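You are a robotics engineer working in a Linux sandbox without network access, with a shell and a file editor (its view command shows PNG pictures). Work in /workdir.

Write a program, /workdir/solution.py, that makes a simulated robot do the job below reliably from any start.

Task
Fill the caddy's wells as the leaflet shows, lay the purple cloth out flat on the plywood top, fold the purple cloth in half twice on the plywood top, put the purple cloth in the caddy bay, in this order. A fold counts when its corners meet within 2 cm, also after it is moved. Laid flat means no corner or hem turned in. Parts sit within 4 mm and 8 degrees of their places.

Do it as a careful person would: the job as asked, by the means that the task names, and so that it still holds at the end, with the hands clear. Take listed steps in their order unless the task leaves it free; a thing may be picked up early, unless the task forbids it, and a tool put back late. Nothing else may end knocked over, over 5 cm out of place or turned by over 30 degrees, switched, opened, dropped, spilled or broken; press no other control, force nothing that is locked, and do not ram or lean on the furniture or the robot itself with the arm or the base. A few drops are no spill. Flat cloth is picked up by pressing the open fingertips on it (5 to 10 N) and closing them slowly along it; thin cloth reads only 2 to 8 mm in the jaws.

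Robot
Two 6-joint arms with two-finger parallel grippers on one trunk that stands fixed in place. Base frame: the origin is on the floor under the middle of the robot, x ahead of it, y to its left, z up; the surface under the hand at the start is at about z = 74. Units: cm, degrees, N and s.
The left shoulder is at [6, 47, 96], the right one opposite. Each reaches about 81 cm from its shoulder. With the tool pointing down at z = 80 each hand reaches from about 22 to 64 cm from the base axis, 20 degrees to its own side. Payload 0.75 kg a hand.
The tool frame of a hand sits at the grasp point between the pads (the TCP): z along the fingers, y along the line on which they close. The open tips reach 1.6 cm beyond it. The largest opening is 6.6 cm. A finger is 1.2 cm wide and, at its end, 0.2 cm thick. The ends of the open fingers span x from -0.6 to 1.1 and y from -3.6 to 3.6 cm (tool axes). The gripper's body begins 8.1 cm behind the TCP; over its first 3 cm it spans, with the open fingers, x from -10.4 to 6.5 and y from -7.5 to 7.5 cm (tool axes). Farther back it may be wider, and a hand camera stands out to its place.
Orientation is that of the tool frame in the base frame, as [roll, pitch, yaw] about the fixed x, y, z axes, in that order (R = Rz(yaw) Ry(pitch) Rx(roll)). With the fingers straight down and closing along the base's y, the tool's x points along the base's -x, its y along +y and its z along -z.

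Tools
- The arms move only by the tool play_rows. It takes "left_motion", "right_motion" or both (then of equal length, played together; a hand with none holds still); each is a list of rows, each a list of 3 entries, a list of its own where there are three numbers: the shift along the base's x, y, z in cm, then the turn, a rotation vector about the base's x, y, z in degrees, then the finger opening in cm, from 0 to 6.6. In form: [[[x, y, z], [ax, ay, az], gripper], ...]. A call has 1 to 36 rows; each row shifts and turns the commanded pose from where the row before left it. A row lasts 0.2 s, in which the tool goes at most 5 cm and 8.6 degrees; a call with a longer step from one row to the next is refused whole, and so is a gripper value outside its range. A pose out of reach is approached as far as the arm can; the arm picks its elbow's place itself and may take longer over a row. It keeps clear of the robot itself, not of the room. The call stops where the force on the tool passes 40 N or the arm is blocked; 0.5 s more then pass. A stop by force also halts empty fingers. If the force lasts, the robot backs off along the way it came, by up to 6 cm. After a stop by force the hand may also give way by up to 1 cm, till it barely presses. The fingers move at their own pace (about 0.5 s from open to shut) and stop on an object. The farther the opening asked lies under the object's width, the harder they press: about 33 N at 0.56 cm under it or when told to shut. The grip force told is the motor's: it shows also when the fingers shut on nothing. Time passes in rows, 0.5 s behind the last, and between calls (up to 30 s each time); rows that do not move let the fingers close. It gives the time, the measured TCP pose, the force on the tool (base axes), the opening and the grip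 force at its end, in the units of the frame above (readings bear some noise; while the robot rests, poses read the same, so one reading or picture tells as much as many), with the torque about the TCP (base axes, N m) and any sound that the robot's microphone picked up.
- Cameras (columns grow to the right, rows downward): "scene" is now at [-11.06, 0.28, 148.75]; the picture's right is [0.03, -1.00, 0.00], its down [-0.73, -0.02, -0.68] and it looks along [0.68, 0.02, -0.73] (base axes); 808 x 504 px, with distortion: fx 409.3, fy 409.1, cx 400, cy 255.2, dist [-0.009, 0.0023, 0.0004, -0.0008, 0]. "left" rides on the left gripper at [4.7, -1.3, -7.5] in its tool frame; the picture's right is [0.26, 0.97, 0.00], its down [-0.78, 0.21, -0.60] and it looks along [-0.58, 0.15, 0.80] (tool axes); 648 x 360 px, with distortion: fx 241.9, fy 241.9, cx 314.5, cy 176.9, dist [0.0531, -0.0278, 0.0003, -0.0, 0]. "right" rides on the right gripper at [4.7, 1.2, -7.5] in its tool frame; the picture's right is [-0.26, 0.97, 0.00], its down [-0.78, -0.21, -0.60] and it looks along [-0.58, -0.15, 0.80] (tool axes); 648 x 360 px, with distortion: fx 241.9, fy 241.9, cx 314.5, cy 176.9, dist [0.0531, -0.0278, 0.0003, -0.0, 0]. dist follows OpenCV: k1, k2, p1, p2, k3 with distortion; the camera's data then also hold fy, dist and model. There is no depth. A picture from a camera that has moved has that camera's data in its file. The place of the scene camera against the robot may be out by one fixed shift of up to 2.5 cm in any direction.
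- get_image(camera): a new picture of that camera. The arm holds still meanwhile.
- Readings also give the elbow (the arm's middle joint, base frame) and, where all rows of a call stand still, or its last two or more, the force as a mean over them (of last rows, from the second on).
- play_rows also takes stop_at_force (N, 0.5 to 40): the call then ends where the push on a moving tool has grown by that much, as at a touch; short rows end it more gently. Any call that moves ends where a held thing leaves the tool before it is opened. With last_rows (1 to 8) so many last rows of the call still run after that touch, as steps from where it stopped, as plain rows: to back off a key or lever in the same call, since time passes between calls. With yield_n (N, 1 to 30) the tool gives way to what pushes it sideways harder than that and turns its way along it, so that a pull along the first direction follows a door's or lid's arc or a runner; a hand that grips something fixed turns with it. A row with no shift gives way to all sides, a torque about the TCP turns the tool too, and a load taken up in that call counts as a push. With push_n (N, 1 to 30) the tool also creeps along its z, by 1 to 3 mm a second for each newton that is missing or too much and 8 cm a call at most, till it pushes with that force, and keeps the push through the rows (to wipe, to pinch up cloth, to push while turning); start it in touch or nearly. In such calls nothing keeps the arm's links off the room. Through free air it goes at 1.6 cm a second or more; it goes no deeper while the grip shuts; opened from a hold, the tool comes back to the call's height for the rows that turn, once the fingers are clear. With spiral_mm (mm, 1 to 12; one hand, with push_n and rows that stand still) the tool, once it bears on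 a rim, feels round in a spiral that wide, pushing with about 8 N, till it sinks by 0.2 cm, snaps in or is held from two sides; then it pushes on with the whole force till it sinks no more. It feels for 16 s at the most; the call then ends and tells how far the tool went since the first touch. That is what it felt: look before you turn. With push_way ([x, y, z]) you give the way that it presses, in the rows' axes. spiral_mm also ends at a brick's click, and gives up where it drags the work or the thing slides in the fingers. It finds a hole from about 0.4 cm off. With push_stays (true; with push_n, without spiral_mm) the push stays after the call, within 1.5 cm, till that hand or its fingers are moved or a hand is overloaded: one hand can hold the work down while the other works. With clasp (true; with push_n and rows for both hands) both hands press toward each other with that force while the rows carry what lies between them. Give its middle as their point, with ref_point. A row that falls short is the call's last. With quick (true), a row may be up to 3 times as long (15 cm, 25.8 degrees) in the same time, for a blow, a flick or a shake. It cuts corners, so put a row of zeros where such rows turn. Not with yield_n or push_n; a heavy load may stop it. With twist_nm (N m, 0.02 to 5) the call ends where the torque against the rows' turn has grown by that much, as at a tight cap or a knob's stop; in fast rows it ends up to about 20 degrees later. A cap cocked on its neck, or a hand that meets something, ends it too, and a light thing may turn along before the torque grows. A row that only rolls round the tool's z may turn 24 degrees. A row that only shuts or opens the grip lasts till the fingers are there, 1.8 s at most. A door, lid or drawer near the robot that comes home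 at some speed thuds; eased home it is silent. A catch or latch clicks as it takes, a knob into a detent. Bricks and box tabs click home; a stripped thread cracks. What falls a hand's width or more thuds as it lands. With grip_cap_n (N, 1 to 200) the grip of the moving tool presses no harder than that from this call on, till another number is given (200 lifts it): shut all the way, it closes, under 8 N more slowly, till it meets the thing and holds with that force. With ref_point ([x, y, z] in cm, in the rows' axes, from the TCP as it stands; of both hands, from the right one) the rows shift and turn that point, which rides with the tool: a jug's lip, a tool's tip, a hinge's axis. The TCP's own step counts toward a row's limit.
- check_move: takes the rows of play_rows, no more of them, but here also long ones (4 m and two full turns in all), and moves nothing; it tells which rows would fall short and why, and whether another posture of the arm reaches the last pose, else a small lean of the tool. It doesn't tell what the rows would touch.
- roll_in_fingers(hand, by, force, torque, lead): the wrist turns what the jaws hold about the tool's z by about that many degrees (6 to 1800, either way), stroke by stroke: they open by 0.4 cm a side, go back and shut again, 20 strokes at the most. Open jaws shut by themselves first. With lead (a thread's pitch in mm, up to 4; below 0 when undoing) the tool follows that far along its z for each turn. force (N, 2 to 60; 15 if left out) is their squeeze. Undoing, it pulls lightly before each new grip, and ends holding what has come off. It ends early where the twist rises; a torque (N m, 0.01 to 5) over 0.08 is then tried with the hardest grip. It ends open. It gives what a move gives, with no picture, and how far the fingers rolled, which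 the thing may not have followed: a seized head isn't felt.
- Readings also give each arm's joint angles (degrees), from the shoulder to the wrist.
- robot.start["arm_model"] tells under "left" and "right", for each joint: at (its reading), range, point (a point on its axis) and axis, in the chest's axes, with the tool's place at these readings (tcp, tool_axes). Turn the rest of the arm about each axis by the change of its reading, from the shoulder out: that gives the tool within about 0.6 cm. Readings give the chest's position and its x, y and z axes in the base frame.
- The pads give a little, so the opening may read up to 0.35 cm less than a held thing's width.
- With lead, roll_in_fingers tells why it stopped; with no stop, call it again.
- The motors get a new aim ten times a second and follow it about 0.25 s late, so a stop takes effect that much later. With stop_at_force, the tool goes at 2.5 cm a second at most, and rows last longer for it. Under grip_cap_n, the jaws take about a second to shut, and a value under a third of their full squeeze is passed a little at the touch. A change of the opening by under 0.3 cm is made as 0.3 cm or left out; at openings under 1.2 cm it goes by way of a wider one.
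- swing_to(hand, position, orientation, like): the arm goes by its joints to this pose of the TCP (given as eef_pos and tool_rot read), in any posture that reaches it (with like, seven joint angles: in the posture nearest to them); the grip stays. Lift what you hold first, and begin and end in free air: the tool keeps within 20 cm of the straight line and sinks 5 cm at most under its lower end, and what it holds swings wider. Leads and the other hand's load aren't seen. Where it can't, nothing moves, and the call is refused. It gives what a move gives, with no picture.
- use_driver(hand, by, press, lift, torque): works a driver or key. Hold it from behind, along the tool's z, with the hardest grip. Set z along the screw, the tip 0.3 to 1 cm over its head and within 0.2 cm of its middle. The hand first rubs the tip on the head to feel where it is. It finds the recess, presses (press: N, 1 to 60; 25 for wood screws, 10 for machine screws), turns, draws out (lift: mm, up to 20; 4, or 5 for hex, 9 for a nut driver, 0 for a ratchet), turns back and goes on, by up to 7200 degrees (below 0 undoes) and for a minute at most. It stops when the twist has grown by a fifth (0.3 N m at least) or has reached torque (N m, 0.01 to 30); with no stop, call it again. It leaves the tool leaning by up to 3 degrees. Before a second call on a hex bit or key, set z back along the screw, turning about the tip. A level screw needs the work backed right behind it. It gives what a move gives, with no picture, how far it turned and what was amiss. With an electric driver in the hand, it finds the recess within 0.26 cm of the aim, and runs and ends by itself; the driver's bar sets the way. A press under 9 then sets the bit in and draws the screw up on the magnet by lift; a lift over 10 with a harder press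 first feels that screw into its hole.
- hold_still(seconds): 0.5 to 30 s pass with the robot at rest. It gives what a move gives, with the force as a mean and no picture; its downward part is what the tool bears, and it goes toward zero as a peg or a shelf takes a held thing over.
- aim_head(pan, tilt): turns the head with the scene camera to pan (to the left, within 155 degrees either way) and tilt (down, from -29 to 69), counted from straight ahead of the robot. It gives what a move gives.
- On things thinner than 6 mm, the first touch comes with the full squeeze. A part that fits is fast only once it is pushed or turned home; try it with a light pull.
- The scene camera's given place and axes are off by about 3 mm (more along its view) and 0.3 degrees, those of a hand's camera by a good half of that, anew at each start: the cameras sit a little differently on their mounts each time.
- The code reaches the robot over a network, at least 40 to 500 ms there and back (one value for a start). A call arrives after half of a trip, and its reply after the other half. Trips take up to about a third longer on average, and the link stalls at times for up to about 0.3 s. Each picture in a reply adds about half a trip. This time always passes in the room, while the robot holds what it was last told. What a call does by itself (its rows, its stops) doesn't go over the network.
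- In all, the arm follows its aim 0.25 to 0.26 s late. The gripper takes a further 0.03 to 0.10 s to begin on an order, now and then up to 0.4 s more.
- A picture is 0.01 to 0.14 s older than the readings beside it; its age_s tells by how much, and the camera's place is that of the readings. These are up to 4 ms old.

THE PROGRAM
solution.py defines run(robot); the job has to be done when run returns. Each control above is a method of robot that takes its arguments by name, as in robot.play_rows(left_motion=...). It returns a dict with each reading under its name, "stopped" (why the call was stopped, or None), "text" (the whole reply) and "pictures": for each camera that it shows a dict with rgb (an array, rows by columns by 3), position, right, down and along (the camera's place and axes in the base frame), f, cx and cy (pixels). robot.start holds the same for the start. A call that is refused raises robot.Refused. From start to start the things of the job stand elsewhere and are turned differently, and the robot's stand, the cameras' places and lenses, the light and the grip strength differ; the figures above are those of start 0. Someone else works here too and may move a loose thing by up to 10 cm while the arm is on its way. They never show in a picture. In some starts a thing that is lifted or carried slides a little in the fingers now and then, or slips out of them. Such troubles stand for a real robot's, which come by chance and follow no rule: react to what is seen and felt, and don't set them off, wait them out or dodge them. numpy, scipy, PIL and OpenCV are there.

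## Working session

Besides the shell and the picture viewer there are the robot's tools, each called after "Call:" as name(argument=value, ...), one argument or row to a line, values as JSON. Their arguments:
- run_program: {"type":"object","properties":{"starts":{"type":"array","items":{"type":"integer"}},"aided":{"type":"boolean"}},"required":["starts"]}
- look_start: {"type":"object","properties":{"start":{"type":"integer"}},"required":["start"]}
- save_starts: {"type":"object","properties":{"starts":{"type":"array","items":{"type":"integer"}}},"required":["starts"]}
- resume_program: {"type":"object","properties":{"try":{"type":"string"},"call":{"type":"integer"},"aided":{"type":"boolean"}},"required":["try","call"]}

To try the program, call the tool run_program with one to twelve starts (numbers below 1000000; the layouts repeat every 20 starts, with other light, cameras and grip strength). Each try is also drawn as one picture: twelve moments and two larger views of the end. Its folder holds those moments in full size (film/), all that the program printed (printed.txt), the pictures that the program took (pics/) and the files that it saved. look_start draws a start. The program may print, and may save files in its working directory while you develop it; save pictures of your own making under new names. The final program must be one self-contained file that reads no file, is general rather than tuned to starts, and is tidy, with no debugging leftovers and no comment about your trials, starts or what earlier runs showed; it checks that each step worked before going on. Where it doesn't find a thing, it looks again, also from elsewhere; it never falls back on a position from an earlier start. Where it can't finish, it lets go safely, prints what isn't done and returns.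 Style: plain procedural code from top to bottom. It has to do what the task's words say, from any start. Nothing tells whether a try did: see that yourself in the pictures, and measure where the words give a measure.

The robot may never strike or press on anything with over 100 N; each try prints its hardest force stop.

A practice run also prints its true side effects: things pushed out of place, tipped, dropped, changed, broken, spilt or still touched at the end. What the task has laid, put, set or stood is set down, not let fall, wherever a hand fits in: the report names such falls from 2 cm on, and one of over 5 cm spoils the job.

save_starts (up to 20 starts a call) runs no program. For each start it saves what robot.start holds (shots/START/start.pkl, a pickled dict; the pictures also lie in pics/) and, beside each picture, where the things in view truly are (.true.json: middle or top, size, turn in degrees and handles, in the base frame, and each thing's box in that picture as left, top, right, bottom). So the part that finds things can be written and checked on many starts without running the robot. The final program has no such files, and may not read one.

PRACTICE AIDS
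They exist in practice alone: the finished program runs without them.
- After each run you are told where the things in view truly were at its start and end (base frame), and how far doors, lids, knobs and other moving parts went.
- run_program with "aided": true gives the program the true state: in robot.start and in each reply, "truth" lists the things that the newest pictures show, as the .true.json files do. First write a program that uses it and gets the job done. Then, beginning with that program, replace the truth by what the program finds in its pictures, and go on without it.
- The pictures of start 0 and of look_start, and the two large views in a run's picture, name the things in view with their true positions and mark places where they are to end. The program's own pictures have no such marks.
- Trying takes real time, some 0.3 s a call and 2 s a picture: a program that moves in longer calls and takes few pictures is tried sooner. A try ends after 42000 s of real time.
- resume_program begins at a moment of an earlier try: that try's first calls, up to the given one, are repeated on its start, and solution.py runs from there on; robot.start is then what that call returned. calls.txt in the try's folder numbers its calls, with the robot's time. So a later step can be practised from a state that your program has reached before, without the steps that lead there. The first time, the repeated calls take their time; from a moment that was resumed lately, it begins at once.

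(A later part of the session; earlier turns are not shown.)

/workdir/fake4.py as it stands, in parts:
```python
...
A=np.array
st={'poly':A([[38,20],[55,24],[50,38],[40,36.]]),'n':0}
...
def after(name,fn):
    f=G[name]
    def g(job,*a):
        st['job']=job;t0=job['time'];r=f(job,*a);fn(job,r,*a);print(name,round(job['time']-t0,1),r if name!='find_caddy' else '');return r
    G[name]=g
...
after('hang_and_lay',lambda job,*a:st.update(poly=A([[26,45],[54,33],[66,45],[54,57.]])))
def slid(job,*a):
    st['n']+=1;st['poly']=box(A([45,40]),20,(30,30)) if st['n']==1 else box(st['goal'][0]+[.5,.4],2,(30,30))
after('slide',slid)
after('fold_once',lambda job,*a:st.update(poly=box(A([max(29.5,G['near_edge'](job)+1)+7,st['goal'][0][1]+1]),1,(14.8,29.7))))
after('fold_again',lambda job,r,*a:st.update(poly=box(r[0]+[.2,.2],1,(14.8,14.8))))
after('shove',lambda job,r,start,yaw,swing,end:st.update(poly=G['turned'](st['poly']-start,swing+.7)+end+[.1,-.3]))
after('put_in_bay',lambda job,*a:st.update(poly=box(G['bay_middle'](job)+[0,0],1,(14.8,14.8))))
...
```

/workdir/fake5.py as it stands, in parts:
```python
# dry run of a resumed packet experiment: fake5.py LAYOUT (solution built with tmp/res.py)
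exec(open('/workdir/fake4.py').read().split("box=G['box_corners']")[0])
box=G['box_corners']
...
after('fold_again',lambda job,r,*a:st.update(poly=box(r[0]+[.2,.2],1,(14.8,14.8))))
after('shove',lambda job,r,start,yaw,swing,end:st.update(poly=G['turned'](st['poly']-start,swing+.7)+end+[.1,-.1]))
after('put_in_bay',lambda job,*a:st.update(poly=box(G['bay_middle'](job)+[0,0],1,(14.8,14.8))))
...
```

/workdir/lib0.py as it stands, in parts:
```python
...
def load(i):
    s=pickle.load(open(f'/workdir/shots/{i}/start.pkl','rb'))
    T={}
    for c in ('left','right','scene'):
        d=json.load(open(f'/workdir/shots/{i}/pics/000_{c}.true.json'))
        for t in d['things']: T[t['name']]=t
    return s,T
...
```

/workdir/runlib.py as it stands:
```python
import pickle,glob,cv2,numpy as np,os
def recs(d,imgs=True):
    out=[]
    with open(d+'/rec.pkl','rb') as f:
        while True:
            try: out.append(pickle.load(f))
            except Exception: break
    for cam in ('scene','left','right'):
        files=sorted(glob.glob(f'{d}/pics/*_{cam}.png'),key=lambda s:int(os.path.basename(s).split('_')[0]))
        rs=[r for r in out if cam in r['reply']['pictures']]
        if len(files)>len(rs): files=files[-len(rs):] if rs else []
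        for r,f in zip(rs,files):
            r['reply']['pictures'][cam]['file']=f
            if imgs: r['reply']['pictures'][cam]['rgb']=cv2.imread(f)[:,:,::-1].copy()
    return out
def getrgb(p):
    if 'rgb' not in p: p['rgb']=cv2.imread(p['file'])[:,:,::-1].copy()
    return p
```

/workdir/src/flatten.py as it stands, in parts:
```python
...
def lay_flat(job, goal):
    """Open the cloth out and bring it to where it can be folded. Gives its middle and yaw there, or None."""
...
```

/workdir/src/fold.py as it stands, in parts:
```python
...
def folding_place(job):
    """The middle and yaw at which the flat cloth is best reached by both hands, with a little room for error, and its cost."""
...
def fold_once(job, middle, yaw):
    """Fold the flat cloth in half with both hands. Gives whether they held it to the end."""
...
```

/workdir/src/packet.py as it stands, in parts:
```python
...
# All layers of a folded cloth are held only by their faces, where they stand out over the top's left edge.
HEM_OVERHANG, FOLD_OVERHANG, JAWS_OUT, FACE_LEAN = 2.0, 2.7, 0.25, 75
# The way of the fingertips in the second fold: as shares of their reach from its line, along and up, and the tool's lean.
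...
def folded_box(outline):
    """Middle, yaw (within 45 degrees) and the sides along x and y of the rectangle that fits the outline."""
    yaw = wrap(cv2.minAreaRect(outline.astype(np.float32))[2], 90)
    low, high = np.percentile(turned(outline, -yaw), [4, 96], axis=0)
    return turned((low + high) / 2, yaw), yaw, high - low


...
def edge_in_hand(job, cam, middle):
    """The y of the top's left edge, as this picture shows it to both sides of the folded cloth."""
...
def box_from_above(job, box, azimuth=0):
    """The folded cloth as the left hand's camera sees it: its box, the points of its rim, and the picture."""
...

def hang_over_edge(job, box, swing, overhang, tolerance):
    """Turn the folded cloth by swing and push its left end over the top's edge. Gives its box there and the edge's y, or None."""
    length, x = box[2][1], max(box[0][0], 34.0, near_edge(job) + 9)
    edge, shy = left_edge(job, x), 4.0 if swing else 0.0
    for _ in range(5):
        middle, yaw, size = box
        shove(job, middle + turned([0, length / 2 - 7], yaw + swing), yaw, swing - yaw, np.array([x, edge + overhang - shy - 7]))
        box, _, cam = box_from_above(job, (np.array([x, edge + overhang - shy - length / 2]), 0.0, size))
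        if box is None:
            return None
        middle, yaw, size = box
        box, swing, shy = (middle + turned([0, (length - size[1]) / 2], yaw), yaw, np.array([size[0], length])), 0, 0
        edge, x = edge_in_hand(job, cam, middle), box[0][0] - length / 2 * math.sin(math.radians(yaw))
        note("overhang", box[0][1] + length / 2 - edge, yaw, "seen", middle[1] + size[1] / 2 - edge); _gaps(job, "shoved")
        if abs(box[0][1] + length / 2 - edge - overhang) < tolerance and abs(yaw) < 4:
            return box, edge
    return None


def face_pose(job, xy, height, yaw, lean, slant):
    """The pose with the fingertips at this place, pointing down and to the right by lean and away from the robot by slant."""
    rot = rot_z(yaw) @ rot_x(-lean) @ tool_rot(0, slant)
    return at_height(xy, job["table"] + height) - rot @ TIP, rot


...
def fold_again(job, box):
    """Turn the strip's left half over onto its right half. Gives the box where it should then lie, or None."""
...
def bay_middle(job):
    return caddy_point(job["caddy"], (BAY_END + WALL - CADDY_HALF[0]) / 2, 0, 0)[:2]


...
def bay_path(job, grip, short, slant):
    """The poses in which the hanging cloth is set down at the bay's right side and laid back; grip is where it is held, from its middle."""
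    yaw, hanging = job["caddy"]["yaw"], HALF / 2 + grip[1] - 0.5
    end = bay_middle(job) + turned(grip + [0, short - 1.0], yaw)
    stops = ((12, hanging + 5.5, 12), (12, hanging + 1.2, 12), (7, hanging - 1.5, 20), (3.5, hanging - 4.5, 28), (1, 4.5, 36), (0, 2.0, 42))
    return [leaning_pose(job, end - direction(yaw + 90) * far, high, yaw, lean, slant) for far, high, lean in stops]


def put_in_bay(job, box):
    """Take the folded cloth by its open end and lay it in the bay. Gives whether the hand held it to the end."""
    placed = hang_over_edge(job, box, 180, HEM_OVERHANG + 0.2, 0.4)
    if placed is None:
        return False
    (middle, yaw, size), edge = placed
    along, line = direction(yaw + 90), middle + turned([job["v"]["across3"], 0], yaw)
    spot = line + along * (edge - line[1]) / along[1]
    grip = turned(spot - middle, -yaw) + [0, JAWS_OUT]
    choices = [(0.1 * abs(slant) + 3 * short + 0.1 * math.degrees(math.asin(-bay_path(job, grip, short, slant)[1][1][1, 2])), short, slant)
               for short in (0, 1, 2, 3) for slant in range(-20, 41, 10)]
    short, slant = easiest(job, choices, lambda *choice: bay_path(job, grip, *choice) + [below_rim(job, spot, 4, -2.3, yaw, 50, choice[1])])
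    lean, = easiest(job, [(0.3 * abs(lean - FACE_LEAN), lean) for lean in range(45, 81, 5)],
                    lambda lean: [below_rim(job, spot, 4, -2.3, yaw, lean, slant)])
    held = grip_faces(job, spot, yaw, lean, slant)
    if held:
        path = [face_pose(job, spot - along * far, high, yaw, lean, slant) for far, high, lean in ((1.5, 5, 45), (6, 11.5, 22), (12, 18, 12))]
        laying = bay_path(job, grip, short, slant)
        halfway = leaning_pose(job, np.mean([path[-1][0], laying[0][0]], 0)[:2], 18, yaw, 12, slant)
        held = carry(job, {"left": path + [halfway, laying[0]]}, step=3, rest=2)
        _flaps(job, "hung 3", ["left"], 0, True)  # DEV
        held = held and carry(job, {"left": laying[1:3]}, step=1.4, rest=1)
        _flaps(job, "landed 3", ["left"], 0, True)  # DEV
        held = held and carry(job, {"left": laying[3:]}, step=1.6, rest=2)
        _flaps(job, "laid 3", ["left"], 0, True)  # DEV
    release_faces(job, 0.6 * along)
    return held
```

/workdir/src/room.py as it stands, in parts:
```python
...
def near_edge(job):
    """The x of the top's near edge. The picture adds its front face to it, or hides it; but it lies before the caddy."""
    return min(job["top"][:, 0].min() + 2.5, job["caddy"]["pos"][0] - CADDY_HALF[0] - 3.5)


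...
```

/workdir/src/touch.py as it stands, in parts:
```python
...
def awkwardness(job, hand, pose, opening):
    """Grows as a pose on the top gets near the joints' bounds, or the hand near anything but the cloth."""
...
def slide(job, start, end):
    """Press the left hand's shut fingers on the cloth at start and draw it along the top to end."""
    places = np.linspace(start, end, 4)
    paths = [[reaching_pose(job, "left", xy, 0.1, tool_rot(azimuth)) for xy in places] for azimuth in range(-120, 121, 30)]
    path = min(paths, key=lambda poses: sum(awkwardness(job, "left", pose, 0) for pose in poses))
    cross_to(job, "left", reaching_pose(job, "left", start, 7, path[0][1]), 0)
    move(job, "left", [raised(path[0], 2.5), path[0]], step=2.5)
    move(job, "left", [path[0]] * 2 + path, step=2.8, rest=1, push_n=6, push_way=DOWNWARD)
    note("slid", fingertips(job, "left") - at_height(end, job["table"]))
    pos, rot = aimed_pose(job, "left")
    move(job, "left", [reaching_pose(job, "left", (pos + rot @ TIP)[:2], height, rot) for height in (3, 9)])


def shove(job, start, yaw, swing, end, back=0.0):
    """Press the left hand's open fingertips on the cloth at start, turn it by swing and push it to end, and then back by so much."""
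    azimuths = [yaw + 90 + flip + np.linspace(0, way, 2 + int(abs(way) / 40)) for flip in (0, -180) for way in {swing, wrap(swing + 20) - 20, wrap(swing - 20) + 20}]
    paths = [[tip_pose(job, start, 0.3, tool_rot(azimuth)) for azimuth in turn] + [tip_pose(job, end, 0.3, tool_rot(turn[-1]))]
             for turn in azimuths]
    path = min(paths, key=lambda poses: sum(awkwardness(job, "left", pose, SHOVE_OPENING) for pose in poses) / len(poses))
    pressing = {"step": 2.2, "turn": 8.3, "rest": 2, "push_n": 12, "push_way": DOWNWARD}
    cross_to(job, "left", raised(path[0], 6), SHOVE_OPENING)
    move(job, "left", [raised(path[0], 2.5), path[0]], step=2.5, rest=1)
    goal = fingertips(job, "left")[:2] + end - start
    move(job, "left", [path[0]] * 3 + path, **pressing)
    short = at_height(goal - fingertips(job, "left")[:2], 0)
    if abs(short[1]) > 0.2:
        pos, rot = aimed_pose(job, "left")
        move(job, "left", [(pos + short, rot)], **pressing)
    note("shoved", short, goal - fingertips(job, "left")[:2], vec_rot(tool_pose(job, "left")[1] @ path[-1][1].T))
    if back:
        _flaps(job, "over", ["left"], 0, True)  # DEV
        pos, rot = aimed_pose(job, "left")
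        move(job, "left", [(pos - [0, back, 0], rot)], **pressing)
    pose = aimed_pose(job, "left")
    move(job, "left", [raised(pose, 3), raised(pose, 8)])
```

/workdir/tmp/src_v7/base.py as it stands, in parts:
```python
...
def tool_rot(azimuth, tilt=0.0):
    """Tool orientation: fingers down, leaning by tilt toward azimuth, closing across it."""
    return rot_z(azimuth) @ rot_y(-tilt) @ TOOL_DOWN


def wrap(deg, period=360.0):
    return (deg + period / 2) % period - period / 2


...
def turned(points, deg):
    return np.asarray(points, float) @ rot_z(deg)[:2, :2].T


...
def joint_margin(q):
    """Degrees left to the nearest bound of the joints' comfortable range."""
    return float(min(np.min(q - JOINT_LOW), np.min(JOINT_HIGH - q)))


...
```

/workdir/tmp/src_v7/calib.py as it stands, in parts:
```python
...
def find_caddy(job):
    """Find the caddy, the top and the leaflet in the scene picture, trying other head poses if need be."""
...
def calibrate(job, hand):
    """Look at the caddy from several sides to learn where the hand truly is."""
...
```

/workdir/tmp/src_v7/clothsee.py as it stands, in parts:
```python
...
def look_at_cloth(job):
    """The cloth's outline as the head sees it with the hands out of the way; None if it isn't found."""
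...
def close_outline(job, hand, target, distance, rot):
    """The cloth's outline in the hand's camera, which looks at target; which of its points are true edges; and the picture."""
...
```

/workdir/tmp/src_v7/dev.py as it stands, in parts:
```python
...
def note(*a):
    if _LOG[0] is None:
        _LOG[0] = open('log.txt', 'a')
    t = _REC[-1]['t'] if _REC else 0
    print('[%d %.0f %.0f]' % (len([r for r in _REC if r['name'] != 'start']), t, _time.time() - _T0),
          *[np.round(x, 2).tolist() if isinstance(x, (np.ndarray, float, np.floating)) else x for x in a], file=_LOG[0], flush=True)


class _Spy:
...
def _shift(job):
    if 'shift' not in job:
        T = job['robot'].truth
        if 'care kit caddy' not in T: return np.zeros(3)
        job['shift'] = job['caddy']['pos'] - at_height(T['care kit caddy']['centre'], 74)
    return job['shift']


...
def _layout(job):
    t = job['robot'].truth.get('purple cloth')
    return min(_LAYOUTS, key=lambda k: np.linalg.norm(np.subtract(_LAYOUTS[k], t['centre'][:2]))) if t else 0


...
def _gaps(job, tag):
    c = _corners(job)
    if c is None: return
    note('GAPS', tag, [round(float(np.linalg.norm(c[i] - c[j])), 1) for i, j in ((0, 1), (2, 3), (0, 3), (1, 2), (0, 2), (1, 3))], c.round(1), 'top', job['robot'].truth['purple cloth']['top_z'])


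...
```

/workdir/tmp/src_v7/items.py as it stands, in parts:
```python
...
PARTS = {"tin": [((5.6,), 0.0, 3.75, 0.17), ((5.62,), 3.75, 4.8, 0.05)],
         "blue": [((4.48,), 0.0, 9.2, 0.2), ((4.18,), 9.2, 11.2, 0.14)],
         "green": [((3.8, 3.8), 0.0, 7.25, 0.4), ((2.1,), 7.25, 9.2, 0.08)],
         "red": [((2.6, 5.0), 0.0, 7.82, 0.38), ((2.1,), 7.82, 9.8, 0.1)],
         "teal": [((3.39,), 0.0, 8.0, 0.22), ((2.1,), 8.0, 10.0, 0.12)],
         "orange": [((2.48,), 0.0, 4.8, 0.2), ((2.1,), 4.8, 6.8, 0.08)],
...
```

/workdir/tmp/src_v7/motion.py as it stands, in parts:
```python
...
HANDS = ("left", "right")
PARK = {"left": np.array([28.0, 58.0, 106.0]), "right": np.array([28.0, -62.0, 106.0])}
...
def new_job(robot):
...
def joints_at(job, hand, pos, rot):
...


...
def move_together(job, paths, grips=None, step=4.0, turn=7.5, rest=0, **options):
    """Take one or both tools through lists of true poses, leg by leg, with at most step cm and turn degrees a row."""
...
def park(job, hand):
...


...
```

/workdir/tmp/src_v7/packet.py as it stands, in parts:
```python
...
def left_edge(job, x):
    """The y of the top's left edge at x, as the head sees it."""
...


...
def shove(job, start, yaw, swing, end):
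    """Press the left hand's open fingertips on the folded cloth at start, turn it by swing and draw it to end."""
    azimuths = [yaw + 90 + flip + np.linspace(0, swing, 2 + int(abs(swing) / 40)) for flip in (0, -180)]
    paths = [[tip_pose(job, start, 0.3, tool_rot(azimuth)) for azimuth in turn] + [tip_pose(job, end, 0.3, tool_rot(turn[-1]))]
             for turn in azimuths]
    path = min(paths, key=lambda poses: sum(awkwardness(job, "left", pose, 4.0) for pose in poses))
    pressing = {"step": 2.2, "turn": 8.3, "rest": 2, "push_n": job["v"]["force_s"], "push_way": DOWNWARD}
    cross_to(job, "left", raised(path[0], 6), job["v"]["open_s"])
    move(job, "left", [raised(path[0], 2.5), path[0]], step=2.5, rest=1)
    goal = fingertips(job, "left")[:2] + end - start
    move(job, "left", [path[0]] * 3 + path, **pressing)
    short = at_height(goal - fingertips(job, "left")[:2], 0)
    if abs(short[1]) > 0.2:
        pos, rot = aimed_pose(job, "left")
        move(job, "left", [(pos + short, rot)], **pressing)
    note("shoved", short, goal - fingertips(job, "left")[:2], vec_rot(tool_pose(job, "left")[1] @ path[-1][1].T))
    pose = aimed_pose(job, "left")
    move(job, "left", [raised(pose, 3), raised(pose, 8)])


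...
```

```bash
cd /workdir && python3 - <<'E'
import re
def sub(f,a,b,cnt=1):
    s=open(f).read();assert a in s,(f,a[:60]);open(f,'w').write(s.replace(a,b,cnt))
F='src/packet.py'
s=open(F).read();a=s.index('def hang_over_edge');b=s.index('def face_pose')
s=s[:a]+'''def hang_over_edge(job, box, quarters, overhang, tolerance):
    """Turn the folded cloth by so many quarter turns and push its left end over the top's edge. Gives its box there and the edge's y, or None."""
    length, x = box[2][1], max(box[0][0], 35.0, near_edge(job) + 10)
    edge = left_edge(job, x)
    for turns_left in [*range(quarters, 0, -1), 0, 0, 0, 0]:
        middle, yaw, size = box
        swing, end = 100 * (turns_left > 0), np.array([x, edge + overhang - 7 - 6 * turns_left])
        shove(job, middle + turned([0, length / 2 - 7], yaw + swing), yaw, swing - yaw, end)
        box, _, cam = box_from_above(job, (end + [0, 7 - length / 2], 0.0, size))
        if box is None:
            return None
        middle, yaw, size = box
        if turns_left:
            _gaps(job, "turned")  # DEV
            continue
        box = (middle + turned([0, (length - size[1]) / 2], yaw), yaw, np.array([size[0], length]))
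        edge = edge_in_hand(job, cam, middle)
        note("overhang", box[0][1] + length / 2 - edge, yaw, "seen", middle[1] + size[1] / 2 - edge); _gaps(job, "shoved")
        if abs(box[0][1] + length / 2 - edge - overhang) < tolerance and abs(yaw) < 4:
            return box, edge
    return None


'''+s[b:]
s=s.replace('hang_over_edge(job, box, 180, HEM','hang_over_edge(job, box, 2, HEM').replace('HEM_OVERHANG, FOLD_OVERHANG, JAWS_OUT, FACE_LEAN = 2.0, 2.7, 0.25, 75','HEM_OVERHANG, JAWS_OUT, FACE_LEAN = 2.0, 0.25, 75')
open(F,'w').write(s)
sub('src/touch.py','np.linspace(0, way, 2 + int(abs(way) / 40)) for flip in (0, -180) for way in {swing, wrap(swing + 20) - 20, wrap(swing - 20) + 20}]','np.linspace(0, swing, 2 + int(abs(swing) / 40)) for flip in (0, -180)]')
sub('src/touch.py',' for pose in poses) / len(poses))',' for pose in poses))')
E
cat > exp_k4.py <<'E'


DEV_LIMIT = 520
BASE = dict(force1=16, bias1=0.15, inset1=1.1, even=0.9, spread=0, drop=3.3, across2=1.0, bias2=0.0, across3=-2.0)
VARIANTS = [dict(),
            dict(force1=20, spread=4.6, drop=4.3),
            dict(force1=20, inset1=1.6, across3=-1.5),
            dict(spread=4.6, inset1=1.6, drop=4.3, across3=-1.5)]


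def run(robot):
    robot = _Spy(robot)
    job = new_job(robot)
    layout = _layout(job)
    job['v'] = BASE | VARIANTS[[0, 1, 2, 4, 6, 7, 8, 10, 12, 15, 16, 17, 3, 5, 9, 11, 13, 14, 18, 19].index(layout) % 4]
    note('LAYOUT', layout, job['v'])
    move_together(job, {h: [(PARK[h], tool_rot(0))] for h in HANDS}, step=4.8, turn=8)
    find_caddy(job)
    if robot.truth: _shift(job)
    calibrate(job, 'right')
    park(job, 'right')
    calibrate(job, 'left')
    job['seated'] = set(PARTS)
    goal = folding_place(job)
    note('GOAL', goal, bay_middle(job))
    flat = lay_flat(job, goal)
    note('FLAT', flat)
    if flat is None: return
    _gaps(job, 'flat')
    held = fold_once(job, *flat)
    box = folded_box(look_at_cloth(job))
    note('FOLD1', held, box); _gaps(job, 'fold1')
    if not held or abs(box[2][0] - 15) > 4: return
    close_outline(job, 'left', box[0] + [2, 0], 30, tool_rot(0)); note('STRIP')
    box = fold_again(job, box)
    if box is None: return
    box = box_from_above(job, box)[0]
    note('FOLD2', box); _gaps(job, 'fold2')
    held = put_in_bay(job, box)
    box = box_from_above(job, (bay_middle(job), 0.0, box[2]), -90)[0]
    note('BAY', held, box, bay_middle(job)); _gaps(job, 'bay')
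    park(job, 'left')
E
./mk.sh exp_k4.py && python3 - <<'E'
s=open('/workdir/fake4.py').read()
a=s.index("def slid(");b=s.index("after('slide',slid)")
s=s[:a]+'''def slid(job,r,start,end):
    st['n']+=1;n=st['n']
    cutbox=lambda m,y,c:m+G['turned'](A([[15,15-c],[15-c,15],[-15,15],[-15,-15],[15,-15]]),y)
    if n<=3: st['poly']=cutbox(A([45,40]),20,2.3)
    elif n<=4: st['poly']=box(A([45,40]),20,(27,30))
    elif n<=7: st['poly']=box(A([45,40]),20,(27,30))
    elif n<=8: st['poly']=box(A([47,G['left_edge'](job,47)-19]),100,(27,30))
    elif n<=9: st['poly']=cutbox(A([45,40]),20,2.3)
    elif n<=11: st['poly']=cutbox(A([45,40]),20,2.3)
    elif n<=12: st['poly']=box(A([45,40]),20,(30,30))
    else: st['poly']=box(st['goal'][0]+[.5,.4],2,(30,30))
after('iron_corner',lambda *a:0)
'''+s[b:]
s=s.replace("lambda job,r,start,yaw,swing,end:st.update(poly=G['turned'](st['poly']-start,swing+.7)","lambda job,r,start,yaw,swing,end,back=0:st.update(poly=G['turned'](st['poly']-start,swing*.88+.7)").replace("[.1,-.3]","[.1,-.1]")
open('/workdir/fake4.py','w').write(s)
E
python3 fake4.py 6; cut -c1-170 /tmp/log.txt | grep -v -E "FLAPS|GAPS|SEE"
```

```text
2832 solution.py
find_caddy 0.0 
folding_place 0.0 (array([41.        , 11.02118918]), 0.0, np.float64(4.791617466375254))
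hang_and_lay 16.8 [64.5 41. ]
slide 11.0 None
slide 10.2 None
slide 10.2 None
iron_corner 0.0 False
slide 8.8 None
slide 9.6 None
slide 9.4 None
slide 9.6 None
slide 9.4 None
shove 10.8 None
slide 8.6 None
slide 10.0 None
slide 10.0 None
slide 10.0 None
slide 10.0 None
fold_once 33.6 True
shove 11.4 None
fold_again 35.4 (array([36.81451125, 35.46524831]), np.float64(0.7113837072724855), array([15.01962153, 15.        ]))
shove 11.0 None
shove 12.0 None
shove 9.0 None
put_in_bay 67.8 True
{('left', 'things'): (2.1, [29.0, 27.0, 77.0]), ('left', 'caddy'): (-0.2, [38.0, -11.0, 78.0]), ('left', 'margin'): (0.5, [37.0, -23.0, 88.0]), ('right', 'things'): (2.1, [30.0, -1.0, 77.0]), ('right', 'caddy'): (5.1, [42.0, -2.0, 76.0]), ('right', 'margin'): (3.7, [43.0, -1.0, 83.0])}
[0 0 0] LAYOUT 6 {'force1': 16, 'bias1': 0.15, 'inset1': 1.1, 'even': 0.9, 'spread': 0, 'drop': 3.3, 'across2': 1.0, 'bias2': 0.0, 'across3': -2.0}
[3 3 0] caddy [45.44, -19.38, 74.0] -0.66 387 0.95
[4 4 1] GOAL (array([41.        , 11.02118918]), 0.0, np.float64(4.791617466375254)) [39.14, -19.31]
[8 9 1] closer 2.24 [-0.11, -0.13]
[10 13 1] gathered [([48.58, 35.47, 74.2], 0.2, [0.0, 0.0, 0.0])]
[10 13 1] lay [1.0, 0.0] [47.0, 41.0] [45, 12, 47, 11, 3]
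[11 20 1] carried [([64.5, 41.0, 75.0], 0.2)]
[15 26 1] lack 51.71 11.83 (array([45.07528313, 45.11380466]), np.float64(-45.0))
[15 26 2] plan 35.96 [[(53+36j), (34-4j), (1-1j)], [(47+5j), (65+44j), (1+0j)], [(42+35j), (42+35j), (1+0j)]]
[18 36 2] slid [-0.01, 0.01, 0.09]
[21 43 2] lack 1.09 1.18 (array([45.09782719, 39.99036434]), np.float64(20.0))
[21 43 3] plan 1.29 [[(47+27j), (41-2j), (1-0j)], [(29+15j), (29+15j), (1-0j)], [(30+2j), (30+2j), (1-0j)]]
[24 52 3] slid [-0.0, 0.02, 0.14]
[27 59 3] lack 1.09 1.18 (array([45.09782719, 39.99036434]), np.float64(20.0))
[27 59 4] plan 1.29 [[(47+27j), (41-2j), (1-0j)], [(31-2j), (31-2j), (1-0j)], [(56-0j), (56-0j), (1-0j)]]
[30 68 4] slid [0.01, 0.03, 0.14]
[33 75 4] lack 1.09 1.18 (array([45.09782719, 39.99036434]), np.float64(20.0))
[33 75 4] iron [53.88, 58.83] -115.0 1.64
[33 75 4] tuck 66.21 [53.04, 58.13] 1.18 goal [49.0, 50.72]
[33 75 5] plan 2.05 [[(41+25j), (50+16j), (1+0j)], [(48+13j), (48+13j), (1+0j)], [(44+44j), (44+44j), (1+0j)]]
[36 82 5] slid [-0.01, 0.02, 0.09]
[39 88 5] tuck 19.9 [57.91, 44.69] 2.83 goal [49.0, 50.72]
[39 88 6] plan 6.18 [[(39+24j), (56+11j), (1+1j)], [(46+43j), (32+44j), 1j], [(57+42j), (62+48j), 1j]]
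[42 96 6] slid [-0.0, 0.02, 0.19]
[45 102 6] tuck 19.9 [57.91, 44.69] 2.83 goal [49.0, 50.72]
[45 102 6] plan 5.86 [[(39+24j), (57+9j), (1+1j)], [(49+39j), (37+46j), 1j], [(58+38j), (62+44j), 1j]]
[48 110 7] slid [0.0, 0.02, 0.24]
[51 117 7] tuck 19.9 [57.91, 44.69] 2.83 goal [49.0, 50.72]
[51 117 7] plan 6.11 [[(39+24j), (57+10j), (1+1j)], [(46+42j), (32+45j), 1j], [(57+40j), (62+46j), 1j]]
[54 125 7] slid [0.0, 0.02, 0.22]
[57 131 8] tuck 19.9 [57.91, 44.69] 2.83 goal [49.0, 50.72]
[57 131 8] plan 6.16 [[(39+24j), (56+9j), (1+1j)], [(46+41j), (35+46j), (1+1j)], [(60+40j), (62+48j), 1j]]
[60 139 8] slid [0.01, 0.02, 0.22]
[63 145 9] tuck 100.01 [44.66, 50.24] 2.83 goal [49.0, 50.72]
[66 153 9] shoved [0.0, 0.0, 0.0] [0.0, 0.0] [-0.0, 0.01, 0.02]
[73 163 9] slid [-0.0, 0.01, 0.1]
[76 169 9] lack 0.0 0.0 (array([45.09782719, 39.99036434]), np.float64(20.0))
[76 169 9] place [4.1, 28.97] 20.0 230.66 4.79
[76 169 9] plan 2.28 [[(49+28j), (45+1j), (1-0j)], [(33+3j), (29+0j), (1-0j)], [(33+23j), (33+23j), (1-0j)]]
[79 177 9] slid [0.01, 0.02, 0.14]
[82 184 10] lack 0.0 0.0 (array([45.09782719, 39.99036434]), np.float64(20.0))
[82 184 10] place [4.1, 28.97] 20.0 230.66 4.79
[82 184 10] plan 2.15 [[(49+28j), (43+1j), (1-0j)], [(32+1j), (29-1j), (1-0j)], [(36+24j), (36+24j), (1-0j)]]
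[85 193 10] slid [0.01, 0.01, 0.11]
[88 200 10] lack 0.0 0.0 (array([45.09782719, 39.99036434]), np.float64(20.0))
[88 200 10] place [4.1, 28.97] 20.0 230.66 4.79
[88 200 11] plan 1.97 [[(49+28j), (43-1j), (1-0j)], [(31+9j), (29+8j), (1-0j)], [(29+21j), (29+21j), (1-0j)]]
[91 208 11] slid [0.01, 0.02, 0.14]
[94 215 11] lack 0.0 0.0 (array([45.09782451, 39.99074678]), np.float64(20.0))
[94 215 11] place [4.1, 28.97] 20.0 230.66 4.79
[94 215 12] plan 2.0 [[(49+28j), (43+0j), (1-0j)], [(31+4j), (28+3j), (1-0j)], [(54+21j), (54+21j), (1-0j)]]
[97 224 12] slid [0.01, 0.02, 0.14]
[100 230 12] lack 0.0 0.0 (array([41.54193341, 11.4689783 ]), np.float64(2.0))
[100 230 12] place [0.54, 0.45] 2.0 5.51 4.79
[100 230 12] FLAT (array([41.54193341, 11.4689783 ]), np.float64(2.0))
[102 236 12] hem right -15.11 15.03 [-15.13, -15.09] width 30.14
[104 241 12] hem left -15.12 15.04 [15.02, 15.03] width 30.15
[104 241 12] SPOT right [42.14, -2.53] to corners [12.86, 5.41, 10.97, 23.32]
[104 241 12] SPOT left [41.17, 25.39] to corners [16.26, 23.44, 18.9, 10.39]
[106 244 12] touch [[-0.0, -0.0, 0.6], [0.01, -0.01, 0.6]]
[107 248 12] gathered [([41.17, 25.39, 74.6], 0.2, [0.0, 0.0, 0.0]), ([42.16, -2.54, 74.6], 0.2, [0.0, 0.0, 0.0])]
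[108 249 12] carried [([41.2, 25.4, 77.5], 0.2), ([42.2, -2.5, 77.5], 0.2)]
[109 249 12] uneven left [([-15.13, 1.05], True), ([14.63, 0.94], False)]
[110 249 12] uneven right [([-14.95, 0.48], False), ([14.87, 0.91], True)]
[111 253 12] carried [([49.5, 26.5, 84.5], 0.2), ([49.6, -1.7, 84.6], 0.2)]
[112 256 12] carried [([29.5, 26.5, 75.0], 0.2), ([29.5, -1.7, 75.0], 0.2)]
[117 267 12] FOLD1 True (array([36.5185954 , 12.02502658]), 0.9100257158279419, array([15.22403489, 30.06918946]))
[119 272 12] STRIP
[122 282 12] shoved [0.0, 0.0, 0.0] [0.0, 0.0] [-0.0, 0.01, 0.0]
[125 287 12] box (array([36.7225266 , 42.87343289]), np.float64(0.7113837072724855), array([15.01962153, 29.88670072])) 0.67
[125 287 12] edge -1.1 0.0 22
[125 287 12] overhang 1.98 0.71 seen 1.79
[125 287 12] easiest 0.0 (0.0, 75, 0)
[128 293 12] arrive [[-0.0, -0.01, -0.0]]
[135 302 13] carried [([37.9, 31.3, 77.7], 0.2)]
[136 304 13] arrive [[0.0, 0.01, 0.0]]
[142 310 13] box (array([37.01418585, 35.65802862]), np.float64(0.9743116887784262), array([14.97912019, 14.95665398])) 1.0
[142 310 13] FOLD2 (array([37.01418585, 35.65802862]), np.float64(0.9743116887784262), array([14.97912019, 14.95665398]))
[145 319 13] shoved [0.0, -0.0, 0.0] [0.0, -0.0] [0.0, 0.01, 0.0]
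[148 323 13] box (array([37.04874314, 39.59441957]), np.float64(-1.2695235139976568), array([14.98851781, 14.9615113 ])) 1.0
[151 333 13] shoved [0.0, -0.0, 0.0] [0.0, -0.0] [-0.0, 0.01, 0.0]
[154 337 13] box (array([37.05161957, 45.57866327]), np.float64(-1.4782709523527564), array([14.97453725, 14.96311794])) 1.0
[157 344 13] shoved [0.01, 0.0, 0.0] [0.01, 0.0] [-0.0, 0.01, -0.0]
[160 349 13] box (array([37.11330526, 50.64051347]), np.float64(0.5706872470677917), array([15.01174206, 14.96612184])) 1.0
[160 349 13] edge -2.0 -0.0 27
[160 349 13] overhang 2.09 0.57 seen 2.1
[160 349 13] easiest 56.32 (13.980920711068507, 2, 10)
[160 349 13] easiest 0.0 (0.0, 75)
[163 356 13] arrive [[-0.0, -0.0, -0.0]]
[171 368 13] carried [([37.1, -24.6, 92.2], 0.2)]
[174 371 13] carried [([37.1, -19.6, 85.2], 0.2)]
[177 374 13] carried [([37.2, -12.6, 76.0], 0.2)]
[183 381 14] box (array([ 39.13810456, -19.35495359]), np.float64(0.7916764286178639), array([14.96181277, 15.01881952])) 1.0
[183 381 14] BAY True (array([ 39.13810456, -19.35495359]), np.float64(0.7916764286178639), array([14.96181277, 15.01881952])) [39.14, -19.31]
```

```bash
cd /workdir && cat > t49.py <<'E'
from dev0 import *
for L in (6,12,1,15,10,4,2,3):
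    S,T=lib0.load(L);rob=types.SimpleNamespace(start=S,aim_head=lambda **k:S,get_image=lambda camera:S)
    job=new_job(rob);find_caddy(job);job['seated']=set(PARTS);grip=np.array([-2,5.6])
    print(L,bay_middle(job))
    for short in (0,1,2):
        best=None
        for slant in range(-20,41,10):
            P=bay_path(job,grip,short,slant);aw=[round(awkwardness(job,'left',p,1.0)) for p in P];le=[round(math.degrees(math.asin(-p[1][2,1]))) for p in P]
            if best is None or sum(aw)<best[0]: best=(sum(aw),slant,aw,le,[round(joint_margin(joints_at(job,'left',*p))) for p in P])
        print('   ',short,best)
E
python3 t49.py
```

```text
6 [ 39.14 -19.31]
    0 (423, 10, [203, 208, 1, 2, 2, 7], [81, 78, 53, 40, 36, 42], [-3, -8, 3, 4, 5, 7])
    1 (100, 30, [4, 33, 3, 3, 3, 54], [66, 66, 41, 28, 36, 42], [2, -1, 3, 3, 10, -1])
    2 (57, 10, [1, 3, 2, 2, 2, 47], [69, 72, 44, 34, 36, 42], [4, 0, 3, 6, 10, 6])
12 [ 38.85 -14.02]
    0 (6, 0, [1, 1, 1, 2, 1, 0], [60, 60, 41, 28, 36, 42], [2, 3, 7, 3, 12, 12])
    1 (12, 0, [1, 1, 1, 1, 1, 7], [57, 54, 38, 28, 36, 42], [4, 2, 7, 8, 14, 14])
    2 (41, 0, [1, 1, 1, 1, 1, 36], [54, 51, 35, 28, 36, 42], [5, 4, 7, 11, 16, 15])
1 [44.18 -9.37]
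    0 (5, 0, [1, 1, 1, 1, 1, 0], [57, 54, 38, 28, 36, 42], [3, 2, 6, 7, 13, 12])
    1 (12, 0, [1, 1, 1, 1, 1, 7], [54, 51, 35, 28, 36, 42], [4, 3, 6, 10, 15, 14])
    2 (40, 0, [1, 1, 1, 1, 1, 35], [51, 48, 32, 28, 36, 42], [5, 4, 6, 12, 16, 15])
15 [ 29.48 -13.45]
    0 (9, 0, [2, 2, 2, 2, 1, 0], [42, 39, 26, 28, 36, 42], [4, 3, 9, 19, 12, 6])
    1 (16, 0, [2, 2, 2, 2, 1, 7], [39, 36, 23, 28, 36, 42], [4, 2, 8, 21, 11, 6])
    2 (45, 0, [2, 2, 2, 2, 1, 36], [36, 33, 20, 28, 36, 42], [3, 2, 8, 23, 10, 6])
10 [ 39.41 -11.2 ]
    0 (6, 0, [1, 1, 2, 1, 1, 0], [51, 48, 32, 28, 36, 42], [2, 1, 3, 12, 16, 15])
    1 (13, 0, [1, 1, 2, 1, 1, 7], [48, 45, 29, 28, 36, 42], [3, 2, 3, 14, 18, 16])
    2 (41, 0, [1, 1, 2, 1, 1, 35], [45, 42, 26, 28, 36, 42], [3, 3, 2, 16, 19, 16])
4 [39.48 -5.67]
    0 (5, 0, [1, 1, 2, 1, 0, 0], [36, 33, 20, 28, 36, 42], [6, 6, 10, 22, 19, 16])
    1 (14, 0, [2, 2, 2, 1, 0, 7], [33, 30, 20, 28, 36, 42], [5, 5, 15, 24, 19, 16])
    2 (43, 0, [2, 2, 2, 1, 0, 36], [30, 27, 20, 28, 36, 42], [4, 4, 17, 25, 18, 17])
2 [34.52 -1.08]
    0 (8, 0, [2, 2, 2, 1, 0, 1], [15, 12, 20, 28, 36, 42], [2, 3, 29, 22, 12, 13])
    1 (15, 0, [2, 2, 2, 1, 0, 8], [15, 12, 20, 28, 36, 42], [9, 10, 30, 21, 12, 14])
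    2 (42, 0, [2, 2, 1, 1, 0, 36], [12, 12, 20, 28, 36, 42], [8, 15, 32, 21, 12, 14])
3 [31.16 -4.84]
    0 (8, 0, [2, 2, 2, 1, 0, 1], [21, 18, 20, 28, 36, 42], [4, 5, 25, 21, 9, 9])
    1 (15, 0, [2, 2, 2, 1, 0, 8], [18, 15, 20, 28, 36, 42], [3, 3, 27, 20, 9, 10])
    2 (43, 0, [2, 2, 2, 1, 0, 36], [15, 12, 20, 28, 36, 42], [2, 2, 29, 19, 9, 10])
```

```bash
cd /workdir && ls && cat src/ORDER && wc -l src/*.py && cat exp_k4.py && cat mk.sh
```

```text
__pycache__
capt.py
cv.py
dev0.py
exp_c1.py
exp_c2.py
exp_c3.py
exp_c4.py
exp_c5.py
exp_cal.py
exp_common.py
exp_common2.py
exp_common3.py
exp_common4.py
exp_common5.py
exp_f1.py
exp_f2.py
exp_f3.py
exp_f4.py
exp_f5.py
exp_f6.py
exp_f7.py
exp_f8.py
exp_fine.py
exp_g1.py
exp_g2.py
exp_i1.py
exp_k1.py
exp_k2.py
exp_k3.py
exp_k4.py
exp_m1.py
exp_scoop.py
fake.py
fake2.py
fake3.py
fake4.py
fake5.py
fv.py
jobat.py
kv.py
lib0.py
mk.sh
mkres.py
mont.py
pics
pp.py
pv.py
runlib.py
runs
rv.py
sc.py
shots
sm.py
solution.py
src
start0
t1.py
t10.py
t11.py
t12.py
t13.py
t14.py
t15.py
t16.py
t17.py
t18.py
t19.py
t2.py
t20.py
t21.py
t22.py
t23.py
t24.py
t25.py
t26.py
t27.py
t28.py
t29.py
t3.py
t30.py
t31.py
t32.py
t33.py
t34.py
t35.py
t36.py
t37.py
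t38.py
t39.py
t4.py
t40.py
t41.py
t42.py
t43.py
t44.py
t45.py
t46.py
t47.py
t48.py
t49.py
t5.py
t6.py
t7.py
t8.py
t9.py
tcal.py
tmp
tv.py
txt.py
base camera colours caddy items room partsee motion calib grasp fill clothsee touch flatten fold packet
   189 src/base.py
   159 src/caddy.py
    76 src/calib.py
   139 src/camera.py
   125 src/clothsee.py
    47 src/colours.py
   130 src/dev.py
   349 src/fill.py
   282 src/flatten.py
   111 src/fold.py
   102 src/grasp.py
   119 src/items.py
   283 src/motion.py
   190 src/packet.py
   189 src/partsee.py
   152 src/room.py
   148 src/touch.py
  2790 total


DEV_LIMIT = 520
BASE = dict(force1=16, bias1=0.15, inset1=1.1, even=0.9, spread=0, drop=3.3, across2=1.0, bias2=0.0, across3=-2.0)
VARIANTS = [dict(),
            dict(force1=20, spread=4.6, drop=4.3),
            dict(force1=20, inset1=1.6, across3=-1.5),
            dict(spread=4.6, inset1=1.6, drop=4.3, across3=-1.5)]


def run(robot):
    robot = _Spy(robot)
    job = new_job(robot)
    layout = _layout(job)
    job['v'] = BASE | VARIANTS[[0, 1, 2, 4, 6, 7, 8, 10, 12, 15, 16, 17, 3, 5, 9, 11, 13, 14, 18, 19].index(layout) % 4]
    note('LAYOUT', layout, job['v'])
    move_together(job, {h: [(PARK[h], tool_rot(0))] for h in HANDS}, step=4.8, turn=8)
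    find_caddy(job)
    if robot.truth: _shift(job)
    calibrate(job, 'right')
    park(job, 'right')
    calibrate(job, 'left')
    job['seated'] = set(PARTS)
    goal = folding_place(job)
    note('GOAL', goal, bay_middle(job))
    flat = lay_flat(job, goal)
    note('FLAT', flat)
    if flat is None: return
    _gaps(job, 'flat')
    held = fold_once(job, *flat)
    box = folded_box(look_at_cloth(job))
    note('FOLD1', held, box); _gaps(job, 'fold1')
    if not held or abs(box[2][0] - 15) > 4: return
    close_outline(job, 'left', box[0] + [2, 0], 30, tool_rot(0)); note('STRIP')
    box = fold_again(job, box)
    if box is None: return
    box = box_from_above(job, box)[0]
    note('FOLD2', box); _gaps(job, 'fold2')
    held = put_in_bay(job, box)
    box = box_from_above(job, (bay_middle(job), 0.0, box[2]), -90)[0]
    note('BAY', held, box, bay_middle(job)); _gaps(job, 'bay')
    park(job, 'left')
#!/bin/sh
# mk.sh exp.py : dev build
cd /workdir
cat $(for m in $(cat src/ORDER); do echo src/$m.py; done) src/dev.py "$@" > solution.py && python3 -m py_compile solution.py && wc -l solution.py
```

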